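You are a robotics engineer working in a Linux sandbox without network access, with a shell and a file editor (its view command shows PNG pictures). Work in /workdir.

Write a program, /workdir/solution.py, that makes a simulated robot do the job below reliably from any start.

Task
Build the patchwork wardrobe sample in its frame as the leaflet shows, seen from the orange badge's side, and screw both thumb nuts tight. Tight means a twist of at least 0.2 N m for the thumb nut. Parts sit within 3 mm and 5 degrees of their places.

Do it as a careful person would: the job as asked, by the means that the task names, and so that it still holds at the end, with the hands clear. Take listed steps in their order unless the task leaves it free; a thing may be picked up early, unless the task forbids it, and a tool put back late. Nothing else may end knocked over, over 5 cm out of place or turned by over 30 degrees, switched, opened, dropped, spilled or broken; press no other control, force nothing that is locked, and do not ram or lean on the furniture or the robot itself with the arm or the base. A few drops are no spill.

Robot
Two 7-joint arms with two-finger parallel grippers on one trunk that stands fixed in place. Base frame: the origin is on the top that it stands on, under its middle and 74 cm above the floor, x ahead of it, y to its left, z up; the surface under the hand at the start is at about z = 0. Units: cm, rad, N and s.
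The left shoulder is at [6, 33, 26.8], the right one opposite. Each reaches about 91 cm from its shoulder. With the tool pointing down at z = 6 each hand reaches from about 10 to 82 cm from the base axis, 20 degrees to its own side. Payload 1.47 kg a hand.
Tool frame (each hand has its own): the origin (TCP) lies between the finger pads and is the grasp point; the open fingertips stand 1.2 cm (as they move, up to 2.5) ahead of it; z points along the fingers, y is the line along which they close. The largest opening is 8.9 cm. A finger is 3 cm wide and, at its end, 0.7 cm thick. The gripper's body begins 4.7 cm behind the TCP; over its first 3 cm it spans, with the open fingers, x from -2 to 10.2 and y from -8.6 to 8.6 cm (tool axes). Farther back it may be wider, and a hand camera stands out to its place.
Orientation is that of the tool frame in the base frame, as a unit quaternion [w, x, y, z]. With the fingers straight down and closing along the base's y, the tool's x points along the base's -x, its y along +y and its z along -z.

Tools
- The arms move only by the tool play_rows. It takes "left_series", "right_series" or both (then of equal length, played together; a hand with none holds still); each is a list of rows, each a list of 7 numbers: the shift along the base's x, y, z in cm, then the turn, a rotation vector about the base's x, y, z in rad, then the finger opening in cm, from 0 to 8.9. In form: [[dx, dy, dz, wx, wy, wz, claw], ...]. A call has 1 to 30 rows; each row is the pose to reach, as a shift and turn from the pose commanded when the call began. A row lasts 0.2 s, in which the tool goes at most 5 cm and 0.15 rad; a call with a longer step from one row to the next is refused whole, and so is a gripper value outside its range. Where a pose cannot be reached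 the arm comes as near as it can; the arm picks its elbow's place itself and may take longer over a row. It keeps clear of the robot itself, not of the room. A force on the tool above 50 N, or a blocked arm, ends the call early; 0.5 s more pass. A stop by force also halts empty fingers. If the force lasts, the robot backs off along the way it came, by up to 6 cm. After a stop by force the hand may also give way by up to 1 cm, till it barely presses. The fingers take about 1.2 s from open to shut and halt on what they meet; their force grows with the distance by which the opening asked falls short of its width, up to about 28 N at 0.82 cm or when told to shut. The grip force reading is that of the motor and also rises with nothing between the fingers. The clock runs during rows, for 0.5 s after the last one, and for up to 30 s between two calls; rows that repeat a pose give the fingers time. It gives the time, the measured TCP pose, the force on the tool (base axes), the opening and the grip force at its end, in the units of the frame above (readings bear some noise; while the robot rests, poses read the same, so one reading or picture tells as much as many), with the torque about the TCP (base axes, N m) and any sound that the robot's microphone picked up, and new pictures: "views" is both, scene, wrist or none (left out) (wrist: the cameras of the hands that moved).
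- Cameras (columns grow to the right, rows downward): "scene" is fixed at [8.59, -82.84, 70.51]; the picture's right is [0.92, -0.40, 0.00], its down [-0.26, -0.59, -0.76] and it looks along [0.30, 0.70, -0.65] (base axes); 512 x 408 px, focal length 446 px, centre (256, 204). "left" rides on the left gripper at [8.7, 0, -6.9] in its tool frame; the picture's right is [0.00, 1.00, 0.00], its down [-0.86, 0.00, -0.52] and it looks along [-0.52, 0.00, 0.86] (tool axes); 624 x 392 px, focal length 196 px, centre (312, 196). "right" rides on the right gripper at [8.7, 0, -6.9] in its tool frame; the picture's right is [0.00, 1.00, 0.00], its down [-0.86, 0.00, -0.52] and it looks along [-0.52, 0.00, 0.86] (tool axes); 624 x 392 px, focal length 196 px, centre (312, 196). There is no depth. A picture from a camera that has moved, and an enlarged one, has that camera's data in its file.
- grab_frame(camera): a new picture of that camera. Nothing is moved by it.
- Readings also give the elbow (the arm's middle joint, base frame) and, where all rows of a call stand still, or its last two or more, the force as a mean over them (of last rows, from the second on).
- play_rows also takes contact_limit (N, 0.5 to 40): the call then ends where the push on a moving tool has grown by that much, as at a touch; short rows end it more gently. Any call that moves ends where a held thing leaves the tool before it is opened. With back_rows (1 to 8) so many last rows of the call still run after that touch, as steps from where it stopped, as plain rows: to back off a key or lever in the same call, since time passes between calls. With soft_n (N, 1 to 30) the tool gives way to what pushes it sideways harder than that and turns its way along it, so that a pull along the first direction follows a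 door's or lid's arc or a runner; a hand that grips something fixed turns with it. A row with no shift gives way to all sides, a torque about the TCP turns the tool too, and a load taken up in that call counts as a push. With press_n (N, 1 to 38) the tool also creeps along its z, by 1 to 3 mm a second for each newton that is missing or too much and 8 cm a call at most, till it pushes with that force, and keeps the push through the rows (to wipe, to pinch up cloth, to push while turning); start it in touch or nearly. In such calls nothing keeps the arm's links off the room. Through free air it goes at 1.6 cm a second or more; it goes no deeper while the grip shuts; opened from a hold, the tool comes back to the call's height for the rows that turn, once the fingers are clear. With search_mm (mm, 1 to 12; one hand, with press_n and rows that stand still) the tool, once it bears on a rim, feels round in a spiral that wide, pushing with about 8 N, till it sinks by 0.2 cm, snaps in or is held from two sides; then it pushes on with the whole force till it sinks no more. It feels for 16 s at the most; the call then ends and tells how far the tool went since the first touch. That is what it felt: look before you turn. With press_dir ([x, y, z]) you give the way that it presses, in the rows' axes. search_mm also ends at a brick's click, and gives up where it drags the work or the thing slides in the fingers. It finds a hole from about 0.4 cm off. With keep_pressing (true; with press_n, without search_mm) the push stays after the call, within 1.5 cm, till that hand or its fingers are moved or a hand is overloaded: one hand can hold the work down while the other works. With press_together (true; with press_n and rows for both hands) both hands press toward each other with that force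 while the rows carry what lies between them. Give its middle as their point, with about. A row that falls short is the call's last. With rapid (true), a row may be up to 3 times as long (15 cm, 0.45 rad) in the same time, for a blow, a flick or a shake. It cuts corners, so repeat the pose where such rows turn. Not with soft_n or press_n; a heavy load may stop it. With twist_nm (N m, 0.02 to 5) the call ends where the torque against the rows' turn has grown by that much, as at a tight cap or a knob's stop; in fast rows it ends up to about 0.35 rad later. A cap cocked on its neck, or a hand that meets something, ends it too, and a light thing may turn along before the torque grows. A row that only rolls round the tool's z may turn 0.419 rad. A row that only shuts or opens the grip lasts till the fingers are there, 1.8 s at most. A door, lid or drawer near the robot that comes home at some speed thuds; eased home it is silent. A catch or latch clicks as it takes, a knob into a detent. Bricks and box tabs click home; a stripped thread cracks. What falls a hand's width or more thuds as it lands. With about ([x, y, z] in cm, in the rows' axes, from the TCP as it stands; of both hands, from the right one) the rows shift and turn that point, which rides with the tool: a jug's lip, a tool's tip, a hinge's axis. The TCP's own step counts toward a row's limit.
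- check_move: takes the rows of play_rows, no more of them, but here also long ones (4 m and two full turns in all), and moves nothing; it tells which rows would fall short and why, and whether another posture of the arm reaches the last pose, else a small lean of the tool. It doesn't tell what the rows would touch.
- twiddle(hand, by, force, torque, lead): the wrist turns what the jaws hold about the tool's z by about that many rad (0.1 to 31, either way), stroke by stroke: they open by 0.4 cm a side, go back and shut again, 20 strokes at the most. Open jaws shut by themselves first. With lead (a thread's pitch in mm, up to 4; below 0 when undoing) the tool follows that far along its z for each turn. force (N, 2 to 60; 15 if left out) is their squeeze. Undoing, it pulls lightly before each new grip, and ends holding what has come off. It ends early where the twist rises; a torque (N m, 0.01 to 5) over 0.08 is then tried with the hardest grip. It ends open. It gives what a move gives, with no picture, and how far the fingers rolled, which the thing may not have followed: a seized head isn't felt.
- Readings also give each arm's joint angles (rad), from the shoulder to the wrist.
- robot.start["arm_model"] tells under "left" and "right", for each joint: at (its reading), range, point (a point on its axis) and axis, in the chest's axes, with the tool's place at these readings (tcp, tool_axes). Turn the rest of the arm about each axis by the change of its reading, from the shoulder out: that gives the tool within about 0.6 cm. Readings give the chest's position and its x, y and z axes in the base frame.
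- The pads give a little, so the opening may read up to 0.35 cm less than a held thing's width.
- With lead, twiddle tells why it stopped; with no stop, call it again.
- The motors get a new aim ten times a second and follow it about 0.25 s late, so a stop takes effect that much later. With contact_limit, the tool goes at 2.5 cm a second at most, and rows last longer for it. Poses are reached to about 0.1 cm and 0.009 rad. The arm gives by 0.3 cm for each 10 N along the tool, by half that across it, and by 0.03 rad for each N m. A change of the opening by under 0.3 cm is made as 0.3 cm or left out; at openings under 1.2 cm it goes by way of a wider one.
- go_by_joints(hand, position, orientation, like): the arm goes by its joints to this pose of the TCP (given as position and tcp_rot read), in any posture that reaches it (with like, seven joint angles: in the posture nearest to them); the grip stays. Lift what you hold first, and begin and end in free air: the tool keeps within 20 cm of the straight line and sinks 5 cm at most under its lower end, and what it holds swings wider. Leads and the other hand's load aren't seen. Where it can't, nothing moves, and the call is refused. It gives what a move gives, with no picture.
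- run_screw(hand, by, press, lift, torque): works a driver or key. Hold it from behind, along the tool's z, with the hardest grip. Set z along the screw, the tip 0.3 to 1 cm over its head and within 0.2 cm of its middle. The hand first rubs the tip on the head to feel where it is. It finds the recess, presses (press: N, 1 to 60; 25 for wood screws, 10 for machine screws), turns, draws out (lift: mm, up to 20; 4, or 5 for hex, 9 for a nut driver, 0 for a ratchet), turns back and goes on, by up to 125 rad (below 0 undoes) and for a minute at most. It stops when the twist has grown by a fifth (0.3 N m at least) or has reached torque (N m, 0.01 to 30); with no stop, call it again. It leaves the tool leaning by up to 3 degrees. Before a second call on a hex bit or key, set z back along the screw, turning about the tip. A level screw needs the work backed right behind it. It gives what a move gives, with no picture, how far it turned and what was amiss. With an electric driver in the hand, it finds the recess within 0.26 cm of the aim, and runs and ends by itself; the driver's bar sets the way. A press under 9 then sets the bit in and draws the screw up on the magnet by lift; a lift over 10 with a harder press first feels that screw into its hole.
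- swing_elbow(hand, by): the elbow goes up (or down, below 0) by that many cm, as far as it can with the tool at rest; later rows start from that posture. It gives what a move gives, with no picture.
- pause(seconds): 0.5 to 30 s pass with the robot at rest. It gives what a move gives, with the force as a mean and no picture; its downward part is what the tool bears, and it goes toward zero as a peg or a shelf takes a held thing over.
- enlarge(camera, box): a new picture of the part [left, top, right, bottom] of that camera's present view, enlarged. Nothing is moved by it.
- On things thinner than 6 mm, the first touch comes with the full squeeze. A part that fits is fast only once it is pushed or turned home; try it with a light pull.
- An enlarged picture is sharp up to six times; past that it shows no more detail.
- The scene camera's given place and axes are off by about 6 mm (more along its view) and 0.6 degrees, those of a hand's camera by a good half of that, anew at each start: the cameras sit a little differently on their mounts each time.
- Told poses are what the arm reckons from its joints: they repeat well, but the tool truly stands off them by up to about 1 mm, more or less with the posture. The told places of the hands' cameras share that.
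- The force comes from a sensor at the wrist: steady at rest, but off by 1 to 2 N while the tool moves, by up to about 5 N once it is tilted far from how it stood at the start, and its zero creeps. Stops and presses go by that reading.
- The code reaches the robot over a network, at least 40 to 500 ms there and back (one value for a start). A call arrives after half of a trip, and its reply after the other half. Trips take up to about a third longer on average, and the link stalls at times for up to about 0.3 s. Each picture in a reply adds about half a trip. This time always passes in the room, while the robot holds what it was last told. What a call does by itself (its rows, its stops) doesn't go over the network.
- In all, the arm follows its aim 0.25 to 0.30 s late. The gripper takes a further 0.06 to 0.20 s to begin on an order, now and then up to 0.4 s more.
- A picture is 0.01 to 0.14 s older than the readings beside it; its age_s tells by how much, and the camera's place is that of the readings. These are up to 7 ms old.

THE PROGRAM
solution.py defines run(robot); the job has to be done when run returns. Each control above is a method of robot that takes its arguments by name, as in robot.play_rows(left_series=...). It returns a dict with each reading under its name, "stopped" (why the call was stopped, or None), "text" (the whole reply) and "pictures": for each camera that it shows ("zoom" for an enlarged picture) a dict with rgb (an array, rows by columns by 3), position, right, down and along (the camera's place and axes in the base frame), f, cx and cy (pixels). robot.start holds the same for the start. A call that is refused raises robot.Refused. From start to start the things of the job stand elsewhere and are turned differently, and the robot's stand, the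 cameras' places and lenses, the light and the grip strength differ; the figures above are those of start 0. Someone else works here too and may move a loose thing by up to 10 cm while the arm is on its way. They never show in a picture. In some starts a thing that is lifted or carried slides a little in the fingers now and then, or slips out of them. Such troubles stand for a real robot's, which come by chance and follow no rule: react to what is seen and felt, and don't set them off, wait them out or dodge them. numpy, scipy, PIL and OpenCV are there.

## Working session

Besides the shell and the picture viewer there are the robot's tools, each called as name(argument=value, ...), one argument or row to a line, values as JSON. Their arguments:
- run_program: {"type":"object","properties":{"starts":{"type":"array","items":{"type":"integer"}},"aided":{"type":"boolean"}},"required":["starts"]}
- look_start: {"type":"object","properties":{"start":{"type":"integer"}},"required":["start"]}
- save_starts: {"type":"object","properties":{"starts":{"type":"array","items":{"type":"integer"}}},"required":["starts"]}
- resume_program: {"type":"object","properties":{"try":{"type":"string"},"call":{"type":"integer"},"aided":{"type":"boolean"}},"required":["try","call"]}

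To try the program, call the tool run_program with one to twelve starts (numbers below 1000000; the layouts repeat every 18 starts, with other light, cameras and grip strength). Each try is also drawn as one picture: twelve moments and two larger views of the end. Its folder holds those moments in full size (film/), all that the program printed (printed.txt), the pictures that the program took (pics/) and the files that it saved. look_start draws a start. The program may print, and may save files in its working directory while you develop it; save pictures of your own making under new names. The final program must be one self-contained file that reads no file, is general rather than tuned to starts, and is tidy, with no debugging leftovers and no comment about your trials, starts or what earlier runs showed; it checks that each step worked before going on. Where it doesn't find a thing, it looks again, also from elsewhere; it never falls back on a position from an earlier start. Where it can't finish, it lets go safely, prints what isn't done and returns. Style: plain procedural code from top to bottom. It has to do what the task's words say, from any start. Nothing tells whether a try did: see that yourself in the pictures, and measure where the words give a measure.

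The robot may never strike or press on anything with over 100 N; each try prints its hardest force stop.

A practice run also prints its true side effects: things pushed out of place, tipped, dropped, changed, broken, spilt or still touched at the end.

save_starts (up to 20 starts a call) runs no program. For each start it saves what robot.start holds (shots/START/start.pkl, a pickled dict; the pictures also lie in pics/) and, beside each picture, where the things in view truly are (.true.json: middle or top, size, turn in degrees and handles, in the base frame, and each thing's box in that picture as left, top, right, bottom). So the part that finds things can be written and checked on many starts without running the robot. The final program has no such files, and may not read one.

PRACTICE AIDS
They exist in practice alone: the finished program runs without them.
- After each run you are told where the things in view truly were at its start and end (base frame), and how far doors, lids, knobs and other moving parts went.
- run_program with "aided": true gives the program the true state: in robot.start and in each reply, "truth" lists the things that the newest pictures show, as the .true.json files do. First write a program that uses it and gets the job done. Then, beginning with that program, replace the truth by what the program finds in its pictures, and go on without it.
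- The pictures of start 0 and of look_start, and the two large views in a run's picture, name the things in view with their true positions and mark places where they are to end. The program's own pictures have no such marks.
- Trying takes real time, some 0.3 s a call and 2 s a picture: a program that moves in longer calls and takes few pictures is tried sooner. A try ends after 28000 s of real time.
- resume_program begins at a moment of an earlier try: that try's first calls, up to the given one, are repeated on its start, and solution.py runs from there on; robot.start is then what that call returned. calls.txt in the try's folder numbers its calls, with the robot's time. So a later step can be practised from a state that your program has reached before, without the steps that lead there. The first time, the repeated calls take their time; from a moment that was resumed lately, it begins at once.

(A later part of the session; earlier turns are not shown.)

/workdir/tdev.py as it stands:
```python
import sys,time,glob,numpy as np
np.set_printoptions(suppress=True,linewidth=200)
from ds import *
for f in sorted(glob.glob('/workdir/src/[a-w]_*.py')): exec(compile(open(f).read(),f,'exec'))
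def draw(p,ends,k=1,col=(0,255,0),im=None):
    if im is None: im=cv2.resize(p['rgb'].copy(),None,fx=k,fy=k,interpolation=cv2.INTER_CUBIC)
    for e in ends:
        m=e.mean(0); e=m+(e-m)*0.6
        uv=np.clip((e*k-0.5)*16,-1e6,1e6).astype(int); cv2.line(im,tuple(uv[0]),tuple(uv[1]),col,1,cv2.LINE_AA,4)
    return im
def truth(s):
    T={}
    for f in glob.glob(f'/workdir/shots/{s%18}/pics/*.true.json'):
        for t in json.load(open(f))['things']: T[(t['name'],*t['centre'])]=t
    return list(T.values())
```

```bash
cd /workdir; cat src/k_lost.py
```

```text
# ---------------------------------------------------------------- finding a part that fell or was moved

VOXEL = 0.4
SWARM = 20000


def covered_by(picture, things):
    """Which pixels the boxes of these parts, each given as (kind, pose), cover."""
    mask = np.zeros(picture["rgb"].shape[:2], np.float32)
    for kind, pose in things:
        corners = corners_of(kind, pose, 0.25)
        if view_of(picture, corners)[1].any():
            cv2.fillConvexPoly(mask, cv2.convexHull(np.int32(project(picture, corners))), 1)
    return mask


def likeness(colours, name):
    """From 1 down to 0.1: how well colours, taken against the table's, suit any face of a part of this colour."""
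    def distance(usual, spread):
        off = colours @ np.float32([[1, 0, 0], [-1, 1, 1], [0, -1, 0]]) - usual
        off[..., 2] = np.maximum(2 * (off[..., 2] - 0.3), -off[..., 2] - 0.6).clip(0)
        return np.linalg.norm(off / spread, axis=-1)

    own, from_wood = distance(*COLOURS[name]), distance(*COLOURS["brown"])
    return np.clip(1.6 - 0.4 * own - 0.8 * np.maximum(own - from_wood, 0), 0.1, 1)


def new_in(picture, old, colour, blanked):
    """How surely each pixel shows something of this colour that the old picture, with some parts blanked, does not."""
    corners = np.float32([[100, 100], [500, 100], [500, 300], [100, 300]])
    before = project(old, np.array([on_plane(picture, pixel, 1.0) for pixel in corners]))
    warp = cv2.getPerspectiveTransform(np.float32(before - 0.5), corners - 0.5)
    then = cv2.warpPerspective(old["rgb"], warp, old["rgb"].shape[1::-1], borderMode=cv2.BORDER_REPLICATE)
    then, now = (cv2.GaussianBlur(logarithms(rgb), (0, 0), 0.8) - state["table"][picture["hand"]]
                 for rgb in (then, picture["rgb"]))
    then[covered_by(picture, blanked) > 0] = 0
    mix = np.float32([[1, -1, 0], [0, 1, -1], [0, 0.35, 0]]).T
    change = np.min([np.linalg.norm((now - np.roll(then, (x, y), (0, 1))) @ mix, axis=2)
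                     for x in (-1, 0, 1) for y in (-1, 0, 1)], axis=0)
    return np.float32(np.clip(17 * change - 0.6, 0, 1) * ~looks_bare(now) * likeness(now, colour))


def newly_filled(pictures, part, corner, counts):
    """For a block of space, the share of the views in which each cell lies in line with something new."""
    cells = np.float32(corner + VOXEL * np.indices(counts).reshape(3, counts[0], -1).transpose(1, 2, 0))
    total, weights = np.zeros(cells.shape[:2]), np.full(cells.shape[:2], 0.2)
    alike, explained = [], list(state["seated"])
    explained += [(other["kind"], other["pose"]) for other in state["parts"] if other["colour"] == part["colour"]]
    for kind, colour, pose in state["first parts"]:
        if all(np.linalg.norm(pose[0] - other["pose"][0]) > 1 for other in state["parts"]):
            (alike if (kind, colour) == (part["kind"], part["colour"]) else explained).append((kind, pose))
    for picture, old in zip(pictures, state["first pictures"]):
        pixels, weight = view_of(picture, cells)
        if weight.max() > 0.1:
            weight *= 1 - sample(covered_by(picture, explained), pixels)[..., 0]
            total += weight * sample(new_in(picture, old, part["colour"], alike), pixels)[..., 0]
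            weights += weight
    return (total / weights).reshape(counts)


def resting_turns(chance, count):
    """Turns, by chance, in which a box lies about level on any of its faces."""
    return (Rotation.from_rotvec(chance.normal(size=(count, 3)) * [0.22, 0.22, 0])
            * Rotation.from_rotvec(chance.uniform(-np.pi, np.pi, (count, 1)) * UP)
            * FACES[chance.integers(len(FACES), size=count)])


def fittest(middles, scores, count, district):
    """Which are the best so many, with no more than a fifth of them from one district."""
    order = np.argsort(-scores)
    place = (middles[order, :2] // district) @ [1, 1000]
    by_place, rank = np.argsort(place, kind="stable"), np.zeros(len(order))
    rank[by_place] = np.arange(len(order)) - np.searchsorted(place[by_place], place[by_place])
    return order[rank < count / 5][:count]


def climb(kind, rate, middles, turns, steps, district):
    """Improves a swarm of boxes by chance steps, dropping the worst; gives their middles, turns and scores."""
    size, chance, scores = np.array(SIZE[kind]), np.random.default_rng(0), rate(middles, turns)
    lever = (np.roll(size, 1) + np.roll(size, 2)) / 2
    for step in steps:
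        best = fittest(middles, scores, int(400 + 4000 * step ** 2), district)
        middles, turns, scores = middles[best], turns[best], scores[best]
        moved = middles + 0.6 * step * chance.normal(size=middles.shape)
        turned = turns * Rotation.from_rotvec(step * chance.normal(size=middles.shape) / lever)
        tried = rate(moved, turned)
        better = tried > scores
        middles[better], scores = moved[better], np.maximum(tried, scores)
        turns = Rotation.from_quat(np.where(better[:, None], turned.as_quat(), turns.as_quat()))
    return middles, turns, scores


def distinct_poses(kind, middles, turns, scores):
    """The unlike poses in a swarm, each with its score, the best first."""
    found = []
    for i in np.argsort(-scores):
        pose = compose((middles[i], turns[i].as_matrix()), (SIZE[kind][2] / 2 * UP, np.eye(3)))
        if len(found) < 120 and all(unlike(kind, pose, other) > 0.6 for _, other in found):
            found.append((scores[i], pose))
    return found


def likely_poses(kind, filled, corner):
    """The poses in which a part's box best covers the newly filled space, each with a score."""
    def rate(middles, turns):
        cells = (middles[:, None] + points @ turns.as_matrix().transpose(0, 2, 1) - corner) / VOXEL
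        lowest = middles[:, 2] - np.abs(turns.as_matrix()[:, 2]) @ size / 2
        floating = (np.abs(lowest) + np.maximum(lowest - 2, 0)).clip(0, 6)
        return ndimage.map_coordinates(filled, cells.transpose(2, 0, 1), order=1) @ weights - 0.04 * floating

    size, chance = np.array(SIZE[kind]), np.random.default_rng(0)
    inside = lattice(np.linspace(0.2 - s / 2, s / 2 - 0.2, min(int(s / 1.5) + 2, 9)) for s in size)
    outside = np.concatenate([inside[inside[:, i] * s == inside[:, i].max()] + s * 1.2 * np.eye(3)[i]
                              for i in range(3) for s in (-1, 1)])
    points = np.concatenate([inside, outside])
    weights = np.r_[np.full(len(inside), 1 / len(inside)), np.full(len(outside), -0.5 / len(outside))]
    odds = ndimage.gaussian_filter(filled, 1.0).ravel() ** 5 + 1e-12
    cells = np.unravel_index(chance.choice(len(odds), SWARM, p=odds / odds.sum()), filled.shape)
    middles, turns = corner + VOXEL * np.transpose(cells), resting_turns(chance, SWARM)
    return distinct_poses(kind, *climb(kind, rate, middles, turns, np.geomspace(0.8, 0.05, 80), 12.0))


def edge_maps(picture, colour, blur):
    """Blurred maps of a picture: its edges' doubled direction (two of them), their density, and the colour's likeness."""
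    colours = cv2.GaussianBlur(logarithms(picture["rgb"]), (0, 0), 1.0)
    colours -= state["table"][picture["hand"]]
    doubled = ((cv2.Scharr(colours, -1, 1, 0) + 1j * cv2.Scharr(colours, -1, 0, 1)) ** 2).sum(2)
    doubled *= 0.9 * blur / (cv2.dilate(np.abs(doubled), np.ones((5, 5))) + 1.0)
    maps = np.dstack([doubled.real, doubled.imag, np.abs(doubled), likeness(colours, colour) * ~looks_bare(colours)])
    maps = cv2.GaussianBlur(np.float32(maps), (0, 0), blur)
    maps[..., :3] /= np.maximum(maps[..., 2:3], 1)
    return maps


def outlined_poses(pictures, part, middle):
    """The poses near a place in which a part's box has edges round it, and its colour and no edges within."""
    def rate(middles, turns):
        axes, score = turns.as_matrix(), 0
        spots = middles[:, None] + points @ axes.transpose(0, 2, 1)
        for picture, field in zip(pictures, fields):
            one, other, within = np.split(project(picture, spots), [len(ends), 2 * len(ends)], axis=1)
            shown = (((picture["position"] - middles)[:, None] @ axes) * sides > size / 2).any(2)
            wanted = -np.exp(2j * np.angle((other - one) @ [1, 1j]))
            edges = ((sample(field, (one + other) / 2)[..., :2] @ [1, -1j]) * wanted).real * in_view(picture, one)
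            score += (edges * shown).sum(1) / shown.sum(1)
            score += sample(field, within)[..., 2:].mean(1) @ [-0.5 * (len(inside) > 3), 0.5]
        lowest = middles[:, 2] - np.abs(axes[:, 2]) @ size / 2
        return score / len(pictures) - 0.1 * np.abs(lowest - lowest.clip(0, 1.7))

    kind, size, chance = part["kind"], np.array(SIZE[part["kind"]]), np.random.default_rng(0)
    sides = [side for side in lattice([(-1, 0, 1)] * 3) if np.count_nonzero(side) == 2]
    lines = [strokes([(side + s * (side == 0)) * size / 2 for s in (-1, 1)], size.max() / 4.9) for side in sides]
    ends, sides = np.concatenate(lines), np.repeat(sides, [len(line) for line in lines], axis=0)
    inside = lattice(np.linspace(-0.3 * s, 0.3 * s, 3) if s > 2.5 else [0] for s in size)
    points = np.concatenate([ends[:, 0], ends[:, 1], inside])
    middles, turns = middle + 2.5 * chance.normal(size=(SWARM, 3)), resting_turns(chance, SWARM)
    middles[:, 2] = np.abs(turns.as_matrix()[:, 2]) @ size / 2 + chance.uniform(0, 1.7, SWARM)
    for blur, first, last in ((0.45, 0.9, 0.35), (0.22, 0.35, 0.15), (0.1, 0.15, 0.04)):
        fields = [edge_maps(view, part["colour"], blur * view["f"] / np.linalg.norm(view["position"] - middle))
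                  for view in pictures]
        middles, turns, scores = climb(kind, rate, middles, turns, np.geomspace(first, last, 26), 2.0)
    return [pose for _, pose in distinct_poses(kind, middles, turns, scores)[:3]]


def unlike(kind, pose, other):
    """How far a part's corners in one pose lie from the nearest of those in another."""
    return np.linalg.norm(corners_of(kind, pose)[:, None] - corners_of(kind, other), axis=2).min(1).max()


def fit_pose(pictures, kind, pose, shift, tilt):
    """Fits a part's whole pose, known to about this shift and tilt, to pictures; also gives how well it fits."""
    def moved(figures):
        return middle + figures[:3] + turn(figures[3:]) @ (pose[0] - middle), turn(figures[3:]) @ pose[1]

    middle = corners_of(kind, pose).mean(0)
    views = [dict(view, shape=part_seen_from(kind, (view["position"] - pose[0]) @ pose[1])) for view in pictures]
    figures, share = fit_outline(views, lambda figures, view: posed(view["shape"], moved(figures)), np.zeros(6),
                                 np.r_[shift * np.ones(3), tilt * np.ones(3)], [(np.max(shift), 0.3), (0.2, 0.2), *FINE])
    return moved(figures), share


def turned_ways(kind, pose):
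    """The poses that fill about the same space as this one, but show otherwise."""
    size, found = np.array(SIZE[kind]), {}
    for face in FACES.as_matrix().round():
        if np.abs(np.abs(face @ size) - size).max() < 1.0:
            ends = face[:, 2] * (kind in ("stile", "nut"))
            found[(*np.abs(face @ size), *ends)] = with_axes(kind, pose, pose[1] @ face)
    return list(found.values())


def levelled(kind, pose):
    """The nearest pose, with the same middle, in which one of the part's faces is level."""
    upward = max((*pose[1].T, *-pose[1].T), key=lambda axis: axis[2])
    return with_axes(kind, pose, turn(shortest_turn(upward, UP)) @ pose[1])


def lying_flat(kind, pose):
    """The nearest pose in which a part rests with a face on the table; an upright stile does so in its stand."""
    pose = levelled(kind, pose)
    floor = STAND_FLOOR * (kind == "stile" and pose[1][2, 2] > 0.5)
    return shifted(pose, (floor - corners_of(kind, pose)[:, 2].min()) * UP)


def best_fit(pictures, kind, guesses):
    """The pose near any of the guesses that suits the pictures best, and how well; lying flat is the likelier."""
    ways = [way for pose in guesses for way in turned_ways(kind, pose)]
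    flat = [fit_pose(pictures, kind, lying_flat(kind, way), [0.7, 0.7, 0.03], [0.003, 0.003, 0.15]) for way in ways]
    free = [fit_pose(pictures, kind, way, 0.5, 0.15) for way in ways]
    free += [fit_pose(pictures, kind, levelled(kind, way), 0.6, 0.05) for way in ways]
    free += [fit_pose(pictures, kind, shifted(pose, rise * UP), 0.4, 0.08) for rise in (-0.4, 0, 0.4)
             for pose, _ in sorted(free, key=lambda fit: -fit[1])[:3]]
    return max(flat + [(pose, share - 0.08) for pose, share in free], key=lambda fit: fit[1])


def close_pictures(corners):
    """Enlarged pictures of a place from several sides from which nothing hides it."""
    middle, pictures, boxes = corners.mean(0), [], obstacles()
    for hand in sorted(HANDS, key=lambda hand: abs(polar(hand, middle)[0] - 42)):
        if len(pictures) < 3:
            park(OTHER[hand])
            relax(hand)
            for roll in (-2.1, -0.7, 0.7, 2.1):
                pose = viewpoint(hand, middle, polar(hand, middle)[1] + roll, 41.0)
                sight = np.linspace(middle, posed(CAMERA, pose), 60)[6:]
                if (in_reach(hand, *pose) and polar(OTHER[hand], pose[0])[0] > 27 and clearance(sight, boxes) > -0.1
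                        and can_follow(hand, route(hand, state["aim"][hand], pose, 33.0))):
                    travel(hand, pose)
                    pictures += zoom_pictures(hand, corners)
    return pictures


def noted(part, pose):
    """The part's record for a pose in which it was found."""
    kind, height = part["kind"], SIZE[part["kind"]][2]
    if kind not in ("stile", "nut") and pose[1][2, 2] < 0:
        pose = compose(pose, (-height * UP, turn([np.pi, 0, 0])))
    rest, floor = ("stand", STAND_FLOOR) if kind == "stile" else ("table", 0.0)
    if pose[1][2, 2] < np.cos(0.08) or abs(pose[0][2] - height - floor) > 0.2:
        return dict(part, pose=pose, rest="fallen")
    return dict(part, pose=(pose[0], turn(shortest_turn(pose[1][:, 2], UP)) @ pose[1]), rest=rest)


def doubt_about(part, pose, pictures):
    """What speaks against a place for the part: things that are there, another colour, an earlier miss."""
    kind = part["kind"]
    inner = posed(0.6 * cube(0 * UP, SIZE[kind]) - SIZE[kind][2] / 2 * UP, pose)
    inner = np.linspace(inner, inner[::-1], 5).reshape(-1, 3)
    others = state["seated"] + [(other["kind"], other["pose"]) for other in state["parts"]]
    if (clearance(inner, [frame_box(4.5, 20.0, 1.6), frame_box(1.2, 19.0, SILL)]) < -0.2 or in_robot(inner.mean(0))
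            or any(unlike(kind, pose, other) < 0.8 for name, other in others if name == kind)):
        return 1.0
    within = [(np.abs(posed(inner, inverse(other)) + SIZE[name][2] / 2 * UP) < np.divide(SIZE[name], 2)).all(1).mean()
              for name, other in others]
    colours = [seen_from_above(view, inner[None])[0][0] - state["table"][view["hand"]] for view in pictures]
    alike = np.mean(sorted(likeness(colour, part["colour"]).mean() for colour in colours)[-2:])
    misses = sum(unlike(kind, pose, other) < 2 for name, other in state["missed"] if name == kind)
    print("  like", round(alike, 2), misses)  # DEV
    off_colour = max((0.65 if kind == "nut" else 0.9) - alike, 0)
    return min(max(within, default=0), 0.3) + 1.2 * off_colour + 0.1 * min(misses, 2)


def places_to_look(part, near, pictures):
    """Groups of poses to try for a lost part: near where it was lost, where it stood, and then farther off."""
    kind, tried = part["kind"], []
    stood = state["empty stands"] if kind == "stile" else [part["pose"]] if "pose" in part else []
    matches = find_parts(pictures, [(kind, part["colour"])] * 3, 0.08)
    upright = [match["pose"] for match in matches[:1] if match["score"] > 0.2]
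    faint = [[match["pose"]] for match in matches[len(upright):]]
    upright += [pose for pose in stood if all(unlike(kind, pose, other) > 1 for other in upright)]
    for half in (26.0, 50.0):
        corner = np.r_[near[:2] - half, 0]
        filled = newly_filled(pictures, part, corner, (int(2 * half / VOXEL),) * 2 + (int(24 / VOXEL),))
        guesses, groups = [pose for score, pose in likely_poses(kind, filled, corner) if score > 0.25], []
        for pose in guesses:
            if len(groups) < 4 and all(unlike(kind, pose, other) > 4 for other in tried):
                tried.append(pose)
                groups.append([other for other in guesses if unlike(kind, other, pose) < 3][:6])
        yield from groups[:1] + [[pose] for pose in upright] + groups[1:]
        upright = []
    yield from faint


def look_closely(part, guesses):
    """The part's pose near these guesses, and how sure it is."""
    kind, corners = part["kind"], corners_of(part["kind"], guesses[0], 2.0)
    views = close_pictures(corners)
    if not views:
        return None, 0
    pose, share = best_fit(views, kind, guesses + ([] if kind == "nut" else outlined_poses(views, part, corners.mean(0))))
    print("! SEARCH", kind, corners_of(kind, pose).mean(0).round(1), pose[1][2].round(2), round(share, 2), round(doubt_about(part, pose, views), 2))  # DEV
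    return pose, share - doubt_about(part, pose, views)


def search(part, near):
    """Looks over the table for a lost part, and closely at the likely places; tells whether it was found."""
    pictures = look_round(state["first shift"])
    map_table(pictures)
    pose, sureness = None, 0.45
    for number, guesses in enumerate(places_to_look(part, near, pictures)):
        pose, sureness = max((pose, sureness), look_closely(part, guesses), key=lambda found: found[1])
        if sureness > (0.7 if part["kind"] in BARS and number < 2 else 0.6):
            break
    if pose:
        state["parts"].append(noted(part, pose))
        state["empty stands"] = [stand for stand in state["empty stands"] if np.linalg.norm(stand[0] - pose[0]) > 2]
    return bool(pose)
```

```bash
cd /workdir; cat src/m_right.py src/w_run.py
```

```text
# ---------------------------------------------------------------- setting a fallen part upright again

LEANS = (0, 0.3, -0.3, 0.55, -0.55, -0.8, -1.0)    # about the tool's y; the camera limits them one way


def faces_up(part):
    """The turns of a part's axes that put z through a face that looks up."""
    return [face for face in FACES.as_matrix().round() if (part["pose"][1] @ face)[2, 2] > 0.5]


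def grips_on_fallen(part, leans):
    """Grips over whichever faces of a part look up, at several places along them."""
    kind, grips = part["kind"], []
    for face in faces_up(part):
        length, width, _ = np.abs(SIZE[kind] @ face)
        offsets = (0, 2.3, -2.3, 3.8, -3.8) if length > 10 else (0,)
        grips += [grip_on(kind, offset, lean, 0, face, shallow)
                  for offset in offsets for lean in leans for shallow in (0, 0.3) if width < 7.5]
    return grips


def grips_on_knob(part):
    """Grips across a fallen nut's knob, whose middle comes just inside the pads, so that the hand can lean far."""
    grips = []
    for face, lean, aside in product(faces_up(part), (0, 0.25, -0.25, 0.5, -0.5), (0, 0.45, -0.45, 0.9, -0.9)):
        axes = face @ turn([0, lean, 0]) @ pointing_down(0)
        pose = -0.575 * UP - axes @ [aside, 0, FINGERTIP - 0.4], axes
        if face[2, 1] == 0:
            grips.append(dict(grip_on("nut"), coming=pose, holding=pose, by_top=False, depth=2.0, cost=0.3 * abs(aside)))
    return grips


def meetings(way, step):
    """How the other hand can take a part over by its top: its grip, and the part's pose in the air; the best first."""
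    giver, taker, kind = way["hand"], OTHER[way["hand"]], step[0]
    giving, found = posed(hand_shape(way["opening"]), way["holding"]), []
    faces = [np.diag(signs) for signs in ([1, 1, 1], [-1, -1, 1], [1, -1, -1], [-1, 1, -1])]
    for face, offset in product(faces[:2], [0]) if kind == "stile" else product(faces, [1.2, -1.2, 2.3, -2.3]):
        grip = grip_on(kind, offset, face=face)
        one, other = way["holding"][1][:, 2], grip["holding"][1][:, 2]
        room = min(cdist(giving, posed(hand_shape(grip["opening"]), backed(grip["holding"], back))).min()
                   for back in (0, 3, 6))
        if abs(one @ other) > 0.6 or room < 1.2:
            continue
        across, down = ((one + s * other) / np.linalg.norm(one + s * other) for s in (-1, 1))
        for yaw, place in product((0, 0.4, -0.4), ([28, 0, 36], [36, 0, 38])):
            side = heading(yaw - SIDE[giver] * np.pi / 2)
            axes = np.column_stack([side, -UP, np.cross(side, -UP)]) @ [across, down, np.cross(across, down)]
            pose = place - axes @ (way["holding"][0] + grip["holding"][0]) / 2, axes
            tools = (giver, compose(pose, way["holding"])), (taker, compose(pose, grip["holding"]))
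            if all(in_reach(hand, *tool) for hand, tool in tools):
                cost = sum(strain(hand, tool) + 0.1 * wrist_roll(hand, *tool) ** 2 for hand, tool in tools)
                taken = dict(grip_on(kind, offset), hand=taker, part=way["part"], step=step)
                found.append((cost + 2 / min(room, 3) + grip["cost"], grip, taken, pose))
    return [option[1:] for option in sorted(found, key=lambda option: option[0])]


def stile_seats(way):
    """The free sockets that a hand can bring a stile to, each with its step."""
    return [(step, seat) for step in next_steps() for seat in seats(way["hand"], step)
            if all(in_reach(way["hand"], *pose) for pose in before_seat(way, seat))]


def plan_hand_over(step, part):
    """A plan to take a lying part as it lies and to pass it to the other hand, or None."""
    grips = [grip for grip in grips_on_fallen(part, LEANS[:3]) if step[0] != "nut" and not grip["by_top"]]
    for way in ways_to_take(part, grips)[:30]:
        options = meetings(way, step)
        if options and (step[0] != "stile" or stile_seats(options[0][1])) and can_take(way):
            return dict(way, step=step, then=hand_over)
    return None


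def hand_over(plan):
    """Holds the part up for the other hand, which takes it by its top and brings it on."""
    giver, taker, kind = plan["hand"], OTHER[plan["hand"]], plan["step"][0]
    relax(taker)
    for grip, taken, pose in meetings(plan, plan["step"]):
        take = compose(pose, grip["holding"])
        if can_carry(tool_for(pose)):
            carry(tool_for(pose))
            if can_follow(taker, route(taker, state["aim"][taker], backed(take, HOVER), 33.0) + [take]):
                break
    else:
        raise Trouble("the hands cannot meet")
    state["claw"][taker] = grip["opening"] + 0.6
    travel(taker, backed(take, HOVER))
    check_grip()
    pictures = zoom_pictures(taker, corners_of(kind, pose, 1.5))
    tip = backed(measured(giver), 0.5 - fingertip(plan["width"]))
    sags = [compose(compose(tip, (0 * UP, turn([0, sag, 0]))), compose(inverse(tip), pose))
            for sag in (0, 0.1, -0.1, 0.2, -0.2)]
    fits = [fit_pose(pictures, kind, guess, 0.5, 0.04) for guess in sags]
    seen, share = max(fits, key=lambda fit: fit[1])
    print("! OVER", kind, ((seen[0] - pose[0]) @ pose[1]).round(2), turn_vector(pose[1].T @ seen[1]).round(2), np.round([f[1] for f in fits], 2))  # DEV
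    check(share > 0.4, f"the {kind} is not seen clearly in the other hand")
    take = compose(seen, grip["holding"])
    move(taker, *backed(take, 1.5 + GRIP_DEPTH[kind]))
    stopped = move(taker, *take, step=0.4, rest=1, contact_limit=6.0) or set_claw(taker, 0.0)
    print("  over", stopped, state["reply"][taker + "_wrist_force"], state["reply"][giver + "_wrist_force"], finger_gap(taker))  # DEV
    if stopped or abs(finger_gap(taker) - grip["width"]) > 0.4:
        set_claw(taker, grip["opening"] + 0.6)
        move(taker, *backed(take, HOVER))
        raise Trouble(f"the {taker} hand did not get hold of the {kind}")
    let_go(HOVER)
    state["held"] = dict(taken, pose=inverse(taken["holding"]))
    park(giver)
    if kind == "stile":
        for step, seat in stile_seats(taken):
            if can_carry(*before_seat(taken, seat)):
                return set_in(dict(taken, step=step, seat=seat))
        raise Trouble("the stile cannot be brought to a socket")
    return put_down(taken)


def laid_axes(way, lean=0.0):
    """The held part's axes when the tool leans by that much."""
    return turn([0, lean, 0]) @ pointing_down(0) @ way["holding"][1].T


def tipping_cost(way, lean):
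    """A price for letting a nut go with the tool at this lean: low if it is near upright and near the table."""
    axes = laid_axes(way, lean)
    fingers = posed(hand_shape(way["opening"]), way["holding"]) @ axes[2]
    return 0.3 * max((part_shape("nut") @ axes[2]).min() + 0.3 - fingers.min(), 0) - axes[2, 2]


def lay_down(plan):
    """Lays the held part on a handy spot; a nut is tipped as far toward upright as the hand can lean."""
    if plan["part"]["kind"] == "nut":
        leans = sorted(LEANS, key=lambda lean: tipping_cost(plan, lean))
    else:
        leans = [max(LEANS, key=lambda lean: np.abs(laid_axes(plan, lean)[2]).max())]
    poses = (pose for lean in leans for pose in islice(free_poses(plan["part"], laid_axes(plan, lean)), 150))
    pose = lower_onto_table(poses)
    state["lost"] = plan["part"], pose[0]


def plan_lay_down(step, part):
    """A plan to take a fallen part in any way and to lay it on a handy spot, or None."""
    if step[0] == "nut":
        ways = ways_to_take(part, grips_on_knob(part))
        ways.sort(key=lambda way: way["cost"] + 8 * min(tipping_cost(way, lean) for lean in LEANS))
    else:
        ways = ways_to_take(part, grips_on_fallen(part, LEANS[:5]))
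    return next((dict(way, step=step, then=lay_down) for way in ways if can_take(way)), None)


def pulls_on(part):
    """The best drags, as (price, shift, overshoot, parts shoved); cheap ones end at an open, handy place.

    Loose parts in the way are shoved on by the overshoot, from which the part comes back to lie clear of them.
    """
    points, pulls = posed(part_shape(part["kind"]), part["pose"]), []
    landed = points - points[:, 2].min() * UP
    loose = [other for other in state["parts"] if other is not part and other["rest"] in ("table", "fallen")]
    fixed = obstacles(part, *loose)
    wedged = min(clearance(points, fixed), 0)
    for length, angle, further in product((3.0, 5.0, 8.0), np.arange(16) * np.pi / 8, (0.0, 3.0)):
        pull, overshoot = length * heading(angle), further * heading(angle)
        swept = np.concatenate([points + share * (pull + overshoot) for share in np.linspace(0.1, 1, 10)])
        shoved = [other for other in loose
                  if clearance(swept * [1, 1, 0], [box_round(other["kind"], other["pose"])]) < 0.1]
        if bool(shoved) == bool(further):
            middle = points.mean(0) + pull
            awkward = min(abs(polar(hand, middle)[0] - 42) for hand in HANDS) + 2 * max(18 - middle[0], 0)
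            gaps = [further * abs(np.sin(angle - box_round(other["kind"], other["pose"])[1])) for other in shoved]
            room = min(clearance(landed + pull, obstacles(part, *shoved)), 3, *gaps)
            room += 0.5 * open_table(landed + pull).clip(0, 3).mean()
            jam = max(wedged - clearance(swept, fixed) - 0.1, 0)
            pulls.append((6 * jam + 0.1 * awkward + 0.2 * length * len(shoved) - room, pull, overshoot, shoved))
    return sorted(pulls, key=lambda pull: pull[0])[:5]


def presses_on(part):
    """Ways to bear on a part's upper face, as (price, opening, pose): with shut fingers, or with one near its edge."""
    size, (position, axes), box = np.array(SIZE[part["kind"]]), part["pose"], box_round(part["kind"], part["pose"])
    face = max(FACES.as_matrix(), key=lambda face: (axes @ face)[2, 2])
    manners = [(0 * UP, 0.0)] + [(0.4 * heading(angle), 0.0) for angle in np.arange(4) * np.pi / 2]
    manners += [(lean * heading(0), 0.7) for lean in (-0.62, -0.5, 0.5, 0.62)]
    shifts = [(0, 0)] + [shift for share in (0.3, -0.3, 0.43, -0.43) for shift in ((share, 0), (0, share))]
    for shift, bearing, (lean, opening) in product(shifts, box[1] + np.arange(8) * np.pi / 4, manners):
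        spot = position + axes @ ((face @ [*shift, 0.5] - UP / 2) * size)
        tool = pointing_down(bearing) @ turn(lean)
        lowest = tool @ (np.sign(-tool[2].round(3)) * [1.5, -opening / 2 if opening else 0.7, 0])
        if spot[2] < 12 and not (opening and clearance((spot - 2 * lowest)[None], [box]) < 0.2):
            price = 2 * np.linalg.norm(lean) + 12 * np.sum(np.square(shift)) + opening
            yield price, opening, backed((spot - lowest, tool), FINGERTIP)


def drag_out(parts):
    """Presses on one of these parts, which the fingers cannot get round, and draws it toward open table."""
    options = []
    for part in parts:
        boxes, pulls = obstacles(part), pulls_on(part)
        for hand, (cost, opening, pose) in product(HANDS, presses_on(part)):
            cost += cost_to_reach(hand, pose, opening, boxes) / 2 + cost_of_failures(hand, pose)
            for price, pull, overshoot, shoved in pulls if cost < np.inf else []:
                price += cost_to_reach(hand, shifted(pose, pull + overshoot), opening, obstacles(part, *shoved)) / 2
                options.append((cost + price, part, hand, opening, pose, pull, overshoot, shoved))
    for cost, part, hand, opening, pose, pull, overshoot, shoved in sorted(options, key=lambda option: option[0])[:150]:
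        park(OTHER[hand])
        there = route(hand, state["aim"][hand], backed(pose, HOVER), 33.0)
        if cost < np.inf and can_follow(hand, there + [pose, shifted(pose, pull + overshoot)]):
            break
    else:
        raise Trouble(f"the {parts[0]['kind']} lies out of the fingers' reach")
    print("! DRAG", part["kind"], hand, opening, pose[0].round(1), pull.round(1), round(cost, 1), [p["kind"] for p in shoved])  # DEV
    state["claw"][hand], state["lost"], part["failed grips"] = opening, (part, pose[0] + pull), 0
    state["failed"].append((hand, pose))
    travel(hand, backed(pose, HOVER))
    before = corners_of(part["kind"], part["pose"])
    measure_part(hand, part, 0)
    pose = shifted(pose, (corners_of(part["kind"], part["pose"]) - before).mean(0))
    stopped = move(hand, *backed(pose, 2.0), contact_limit=6.0)
    check(not stopped, f"the hand met something on its way to the {part['kind']}")
    descend(hand, pose, 3.0, 0.6)
    for other in shoved:
        forget(other)
        state["surveyed"] = False
    for shift in (pull + overshoot, -overshoot) if shoved else (pull,):
        stopped = move(hand, state["aim"][hand][0] + shift, step=0.4, press_n=7.0, press_dir=[0.0, 0.0, -1.0], contact_limit=20.0)
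        print("!  pulled", measured(hand)[0], state["reply"][hand + "_wrist_force"], stopped)  # DEV
    move(hand, *backed(measured(hand), HOVER))


# ---------------------------------------------------------------- the job

MOST_TRIES = 25    # of things done in a row without a further part going in


def get_ready():
    """Notes the start, and brings both hands up with their wrists away from their stops."""
    start = robot.start
    state.update({"reply": start, "held": None, "lost": None, "surveys": 0, "surveyed": False, "done": [], "seated": [],
                  "failed": [], "missed": [], "trying": None, "tries": 0, "far edge": 99.0,
                  "parts": [], "empty stands": [], "frame": {}, "aim": {}, "claw": {}, "mount": {}, "lens": {}})
    for hand in HANDS:
        state["aim"][hand], state["claw"][hand], state["mount"][hand] = measured(hand), WIDE_OPEN, np.zeros(6)
        state["lens"][hand] = {key: start["pictures"][hand][key] for key in ("f", "cx", "cy")}
    for hand in HANDS:
        move(hand, np.r_[state["aim"][hand][0][:2], 38.0], eased_wrist(hand, 0.4))


def steps_left():
    left = [step for steps in LEAFLET for step in steps]
    for step in state["done"]:
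        left.remove(step)
    return left


def missing_parts():
    """Kind and colour of the parts that are still to go in and whose places are not known."""
    known = Counter((part["kind"], part["colour"]) for part in state["parts"])
    return list((Counter(step[:2] for step in steps_left()) - known).elements())


def next_steps():
    """What is left to do of the leaflet's first unfinished step."""
    done = len(state["done"])
    for steps in LEAFLET:
        if done < len(steps):
            return [step for step in steps if step not in state["done"][len(state["done"]) - done:]]
        done -= len(steps)
    return []


def survey():
    """Looks over the table, each time from other places, for the frame and the missing parts."""
    shift = 0.12 * (state["surveys"] % 3)
    state["surveys"] += 1
    pictures = look_round(shift)
    badge = find_badge(pictures)
    check(badge or len(state["frame"]) == 2, "the badge was not found")
    if badge and (len(state["frame"]) < 2 or np.linalg.norm(in_frame("right", [-3, 0, 0])[0][:2] - badge[:2]) > 2):
        for hand in HANDS[::-1]:
            calibrate(hand, badge, pictures)
    map_table(pictures)
    state["parts"] += find_parts(pictures, missing_parts())
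    missing = missing_parts()
    print("SURVEY missing", missing, [(p["kind"], round(float(p.get("score", 0)), 2)) for p in state["parts"][-3:]])  # DEV
    if "first pictures" not in state:
        state["first pictures"], state["first shift"] = pictures, shift
        state["first parts"] = [(part["kind"], part["colour"], part["pose"]) for part in state["parts"]]
    elif missing:
        state["lost"] = dict(kind=missing[0][0], colour=missing[0][1]), state["frame"]["right"][0]
    state["surveyed"] = True


def find_lost():
    part, near = state["lost"]
    forget(part)
    if not search(part, near):
        print(f"The {part['kind']} was not found again.")
    state["lost"] = None


def make_plan(steps):
    """The simplest plan that brings a part of these steps nearer to its seat, or None."""
    plan = plan_direct(steps)
    for planner, step in product((plan_detour, plan_hand_over, plan_lay_down), steps):
        for part in parts_for(step):
            if plan is None and (planner is plan_detour or part["rest"] == "fallen"):
                plan = planner(step, part)
    return plan


def do_one(steps):
    """Brings one part of these steps into the frame, or at least into a handier place."""
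    for hand in HANDS:
        relax(hand)
    plan = make_plan(steps)
    if plan is None:
        parts = [part for step in steps for part in parts_for(step) if part["rest"] != "stand"]
        check(parts, "no part for the next step is at hand")
        drag_out(parts)
        return
    print("!" * (plan["part"]["rest"] == "fallen") + "PLAN", plan["step"], plan["hand"], plan["part"]["pose"][0].round(1), round(plan["cost"], 1), plan["then"].__name__, state["reply"]["time"])  # DEV
    state["trying"] = plan["hand"], pick_pose(plan)
    if aim_at(plan):
        pick_up(plan)
        plan["then"](plan)


def draw_back():
    """After a mishap: takes the hands straight up, with what they hold clear of the grooves, then in from the other arm."""
    held = state["held"]
    hang = SIZE[held["part"]["kind"]][2] if held and held["part"]["kind"] in BARS else 0
    for hand in HANDS:
        position = state["aim"][hand][0]
        if holding(hand) and state["lost"]:
            state["lost"] = held["part"], position
        move(hand, np.r_[position[:2], max(min(28.5 + hang, highest(polar(hand, position)[0])), position[2])])
        position = state["aim"][hand][0]
        if polar(OTHER[hand], position)[0] < 30 or np.hypot(*position[:2]) < 20:
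            move(hand, position + [8, 8 * SIDE[hand], 0])


def set_aside():
    """Frees the hand after a mishap: a stile goes into an empty stand, anything else onto the table."""
    def find_stand():
        carry(tool_for(shifted(stand, 8 * UP)))
        measure_held([state["aim"][held["hand"]]])
        return stand

    held = state["held"]
    park(OTHER[held["hand"]])
    if not holds_part():
        let_go(0)
    elif not held["by_top"]:
        lay_down(held)
    elif held["part"]["kind"] != "stile":
        put_down(held)
    else:
        stands = [(number, compose(pose, (0 * UP, turn(turned * UP))))
                  for number, pose in enumerate(state["empty stands"]) for turned in (0, np.pi)]
        stands = [(number, pose) for number, pose in stands
                  if in_reach(held["hand"], *tool_for(pose)) and can_carry(tool_for(shifted(pose, 8 * UP)), tool_for(pose))]
        check(stands, "no empty stand is in reach")
        number, stand = stands[-1]
        feel_in(find_stand, 3.5, 0.15)
        let_go(HOVER)
        state["parts"].append(dict(held["part"], pose=state["empty stands"].pop(number), rest="stand"))
        state["lost"] = None


def carry_on():
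    """Does the next thing that is due."""
    if state["held"]:
        set_aside()
    elif state["lost"]:
        find_lost()
    elif not state["surveyed"]:
        survey()
    else:
        do_one(next_steps())


def let_down():
    """Lowers the held part until it bears on whatever is under it, and lets go."""
    hand = state["held"]["hand"]
    position, axes = state["aim"][hand]
    descend(hand, (np.r_[position[:2], FINGERTIP], axes), 4.0)
    let_go(HOVER)


def works(action, *arguments):
    """Tries an action and tells whether it went through."""
    try:
        action(*arguments)
    except (Trouble, robot.Refused, ValueError) as trouble:
        if isinstance(trouble, ValueError) and not isinstance(trouble, robot.Refused): print("Trace", traceback.format_exc()[-1000:])  # DEV
        print("Mishap:", trouble)
        return False
    return True


def run(the_robot):
    global robot
    robot = the_robot
    get_ready()
    while next_steps() and state["tries"] < MOST_TRIES + 3 * bool(state["held"]):
        state["trying"], state["tries"] = None, state["tries"] + 1
        if not works(carry_on):
            state["surveyed"] &= bool(state["lost"] or state["held"])
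            state["failed"] += [state["trying"]] * bool(state["trying"])
            works(draw_back)
    if state["held"]:
        works(let_down)
    for hand in HANDS:
        works(park, hand)
    left = [f"{colour} {kind} ({('middle', 'left', 'right')[side]})" for kind, colour, side in steps_left()]
    print("Not done: " + ", ".join(left) if left else "Done: the wardrobe is built and both nuts are tight.")
```

```bash
cd /workdir; cat src/x_dev.py; cat t28.py; for r in 181 366 370; do echo == $r; grep -n -E "PART nut|not where" runs/047_start$r/dev.txt | cut -c1-160; done
```

```text
# ---- DEV harness
import pickle, copy, traceback
np.set_printoptions(suppress=True, linewidth=200)
LOG, SHOTS, TEXT, BRIEF, HOOK = [], [], [], [], []


class Counting:
    def __init__(self, r):
        self.r, self.n, self.start, self.Refused = r, 0, r.start, r.Refused

    def __getattr__(self, name):
        def call(**k):
            self.n += 1
            reply = getattr(self.r, name)(**k)
            why = reply.get("stopped") or ""
            if "limit at" in why or "blocked" in why:
                h = k.get("hand") or ("left" if "left_series" in k else "right")
                print("!HIT", [f.name for f in traceback.extract_stack()[-6:-1]][::-1], h, reply[h + "_position"], why[20:80], reply[h + "_elbow"])
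            for key, p in (reply.get("pictures") or {}).items():
                p["file"] = f"{self.n:03d}_{key}"
            return reply
        return call


def _slim(x):
    if isinstance(x, dict):
        return {k: _slim(v) for k, v in x.items() if k not in ("rgb", "pictures", "choices", "then")}
    if isinstance(x, (list, tuple)):
        return type(x)(_slim(v) for v in x)
    return x


def _state(full=False):
    return _slim({k: v for k, v in state.items() if full or k not in ("free spots", "bare", "room", "first pictures")})


_print, _run, _zoom, _get_ready = print, run, zoom_pictures, get_ready


def print(*a, end="\n"):
    line = " ".join(str(x) for x in a)
    TEXT.append(f"[{robot.n}] " + line + end)
    if line != "Mishap: injected" and line.startswith(("Mishap", "left", "Trace", "Not done", "Done", "The ", "!")) or line.startswith("SURVEY missing [("):
        BRIEF.append(f"[{robot.n}] " + line[:1100 if line.startswith("Trace") else 170 if line.startswith("!HIT") else 100])


def zoom_pictures(*a, **k):
    pictures = _zoom(*a, **k)
    SHOTS.append((_slim(pictures), {"reply": _slim(state["reply"])}))
    return pictures


def _logged(f, tag=None, full=False):
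    def g(*a):
        entry = dict(tag=tag or f.__name__, args=_slim(a), call=robot.n, state=_state(full))
        if f.__name__ in ("find_parts", "newly_filled", "best_fit"):
            entry["pictures"] = entry["args"][0]
        n = len(SHOTS)
        try:
            return f(*a)
        finally:
            if not full:
                entry["shots"] = SHOTS[n:]
            LOG.append(entry)
    g.__name__ = f.__name__
    return g


measure_part, measure_held, measure_frame, is_seated, hand_over, best_fit = map(_logged, (measure_part, measure_held, measure_frame, is_seated, hand_over, best_fit))
find_parts, newly_filled = _logged(find_parts, None, True), _logged(newly_filled, None, True)
do_one, find_lost, set_aside = (_logged(f, "step", True) for f in (do_one, find_lost, set_aside))


def get_ready():
    if robot.start["time"] < 1:
        return _get_ready()
    saved = pickle.load(open("/workdir/resume.pkl", "rb"))
    state.update({"tries": 0, "missed": []}, **saved["state"])
    robot.n = saved["call"]
    for hook in HOOK:
        hook()


def run(r):
    try:
        _run(Counting(r))
    except SystemExit:
        pass
    except Exception:
        print("Trace", traceback.format_exc()[-1000:])
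    open("dev.txt", "w").write("".join(TEXT))
    _print("\n".join(BRIEF if len(BRIEF) < 32 else BRIEF[:24] + ["..."] + BRIEF[-6:]))
    LOG.sort(key=lambda e: e["call"])
    pickle.dump(LOG, open("log.pkl", "wb"))
# t28.py RUN call... : pictures taken at or after these calls
from ov import *
d,L=getlog(sys.argv[1]); ps=sorted([q for e in L for s,_ in e.get('shots',[]) for q in s],key=lambda p:int(p['file'].split('_')[0]))
ps+= [p for e in L if e['tag']=='best_fit' for p in e['pictures']]
ims=[]
for c in sys.argv[2:]:
    p=min((p for p in ps if int(p['file'].split('_')[0])>=int(c)),key=lambda p:int(p['file'].split('_')[0])); im=withrgb(d,p)['rgb']; cv2.putText(im,p['file'],(3,18),0,.6,(255,255,0),2); ims.append(im)
mont(ims,min(3,len(ims)),'/tmp/a.png',.7)
== 181
140:[466] Mishap: the strip is not where it was seen
213:[718] PART nut [ 0.06 -0.04  0.01 -0.  ] [1.] table
214:[720] PART nut [-0.01 -0.02  0.01 -0.  ] [1.] table
228:[771] PART nut [ 0.05  0.   -0.    0.  ] [1.] table
229:[773] PART nut [-0.71  0.42 -0.   -0.  ] [0.46] table
230:[773] Mishap: the nut is not where it was seen
237:[850] PART nut [ 0.01 -0.09 -0.04  0.  ] [1.] table
238:[852] PART nut [ 0.   -0.07 -0.01 -0.  ] [1.] table
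243:[871] PART nut [-0.16 -0.11  0.01  0.  ] [1.] table
244:[873] PART nut [ 0.01 -0.02  0.01  0.  ] [1.] table
== 366
229:[646] Mishap: the strip is not where it was seen
281:[840] PART nut [0.16 0.01 0.01 0.  ] [1.] table
282:[842] PART nut [ 0.02 -0.02  0.01  0.  ] [1.] table
292:[874] PART nut [-0.2  -0.02 -0.    0.  ] [1.] table
293:[876] PART nut [-0.82 -0.21  0.01 -0.  ] [0.21] table
294:[876] Mishap: the nut is not where it was seen
299:[950] PART nut [-0.1  -0.   -0.04 -0.  ] [1.] table
300:[952] PART nut [0.72 0.41 0.01 0.  ] [0.38] table
301:[952] Mishap: the nut is not where it was seen
307:[1027] PART nut [ 0.    0.01 -0.01 -0.  ] [1.] table
308:[1029] PART nut [0.01 0.02 0.01 0.  ] [1.] table
315:[1051] PART nut [ 0.01 -0.1   0.   -0.  ] [1.] table
316:[1053] PART nut [-0.02  0.    0.   -0.  ] [1.] table
== 370
189:[657] PART nut [ 0.15 -0.12 -0.    0.  ] [1.] table
190:[659] PART nut [-0.76 -0.27  0.   -0.  ] [0.17] table
191:[659] Mishap: the nut is not where it was seen
198:[736] PART nut [-0.04 -0.01 -0.   -0.  ] [1.] table
199:[738] PART nut [-0.01 -0.   -0.01 -0.  ] [1.] table
204:[755] PART nut [-0.19 -0.02  0.   -0.  ] [1.] table
205:[757] PART nut [-0.01  0.03  0.   -0.  ] [1.] table
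215:[790] PART nut [ 0.01 -0.05  0.02 -0.  ] [1.] table
216:[792] PART nut [ 0.01  0.   -0.   -0.  ] [1.] table
221:[809] PART nut [ 0.07  0.02  0.01 -0.  ] [1.] table
222:[811] PART nut [ 0.   -0.02  0.01  0.  ] [1.] table
```

```bash
cd /workdir; cat refit.py; cat ov.py; ls runs/047_start366/pics | head -3; python3 t28.py 047_start366 873 875 949 951 1026 1028 && cp /tmp/a.png /tmp/a1.png
```

```text
# refit.py RUNS tag [call ...] : replays logged measurements with the present code; with calls, draws them to /tmp/a.png
from ov import *
import tdev,copy
def replay(d,e):
    shots=list(e['shots']); fits=[]
    def zp(*a,**k):
        ps,st=shots.pop(0); state['reply']=st['reply']; return [withrgb(d,p) for p in ps]
    def fo(pictures,outline,*a,**k):
        r=fit_outline(pictures,outline,*a,**k); fits.append((r[1],[(p,project(p,outline(r[0],p))) for p in pictures])); return r
    state.update(copy.deepcopy(e['state'])); tdev.zoom_pictures=zp; tdev.fit_outline=fo
    tdev.play=tdev.move=lambda *a,**k:None
    try: getattr(tdev,e['tag'])(*copy.deepcopy(e['args']))
    except Trouble as t: print('TROUBLE',t)
    return max(fits,key=lambda f:f[0]) if fits else (0,[])
if __name__=='__main__':
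    ims=[]; calls=[int(c) for c in sys.argv[3:]]
    for d in sorted(glob.glob(f'/workdir/runs/{sys.argv[1]}*')):
        for e in getlog(d.split('/')[-1])[1]:
            if 'shots' in e and sys.argv[2] in e['tag']+'.' and (not calls or e['call'] in calls):
                print(d[-8:],e['call'],end=' '); share,views=replay(d,e)
                for p,px in views if calls else []:
                    im=draw(p,px); cv2.putText(im,f"{e['call']} {share:.2f}",(3,18),0,.6,(255,255,0),2); ims.append(im)
    if ims: mont(ims,min(3,len(ims)),'/tmp/a.png',.75 if len(ims)>2 else 1)
from tdev import *
def getlog(run):
    d=glob.glob(f'/workdir/runs/{run}*')[0]; L=pickle.load(open(d+'/log.pkl','rb'))
    fs=sorted([f for f in glob.glob(d+'/pics/*.json') if 'true' not in f],key=lambda f:int(f.split('/')[-1].split('_')[0]))
    K=np.array([[*j['position'],*j['right'],j['cx']/50,j['cy']/50,j['f']/50] for j in (json.load(open(f)) for f in fs)]); at=0
    ps=[p for e in L for p in e.get('pictures',[])+[q for s,_ in e.get('shots',[]) for q in s]]; seen={}
    for p in sorted(ps,key=lambda p:int(p['file'].split('_')[0])):
        if p['file'] not in seen:
            e=np.abs(K-[*p['position'],*p['right'],p['cx']/50,p['cy']/50,p['f']/50]).sum(1)[at:]
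            at+=int(np.flatnonzero(e<max(e.min(),0)+1e-3)[0]) if e.min()>2e-3 else int(np.flatnonzero(e<2e-3)[0]); seen[p['file']]=fs[at][:-4]+'png'; at=min(at+1,len(fs)-1)
        p['path']=seen[p['file']]
    return d,L
def withrgb(d,p): return dict(p,rgb=cv2.imread(p['path'])[...,::-1].copy())
def firstpics(d,L):
    e=[e for e in L if e['tag']=='step'][-1]; P=e['state'].get('first pictures')
    if not P or 'path' not in P[0]: P=[e for e in L if e['tag']=='find_parts'][0]['pictures']
    return [withrgb(d,p) for p in P]
000_left.json
000_left.png
000_right.json
```

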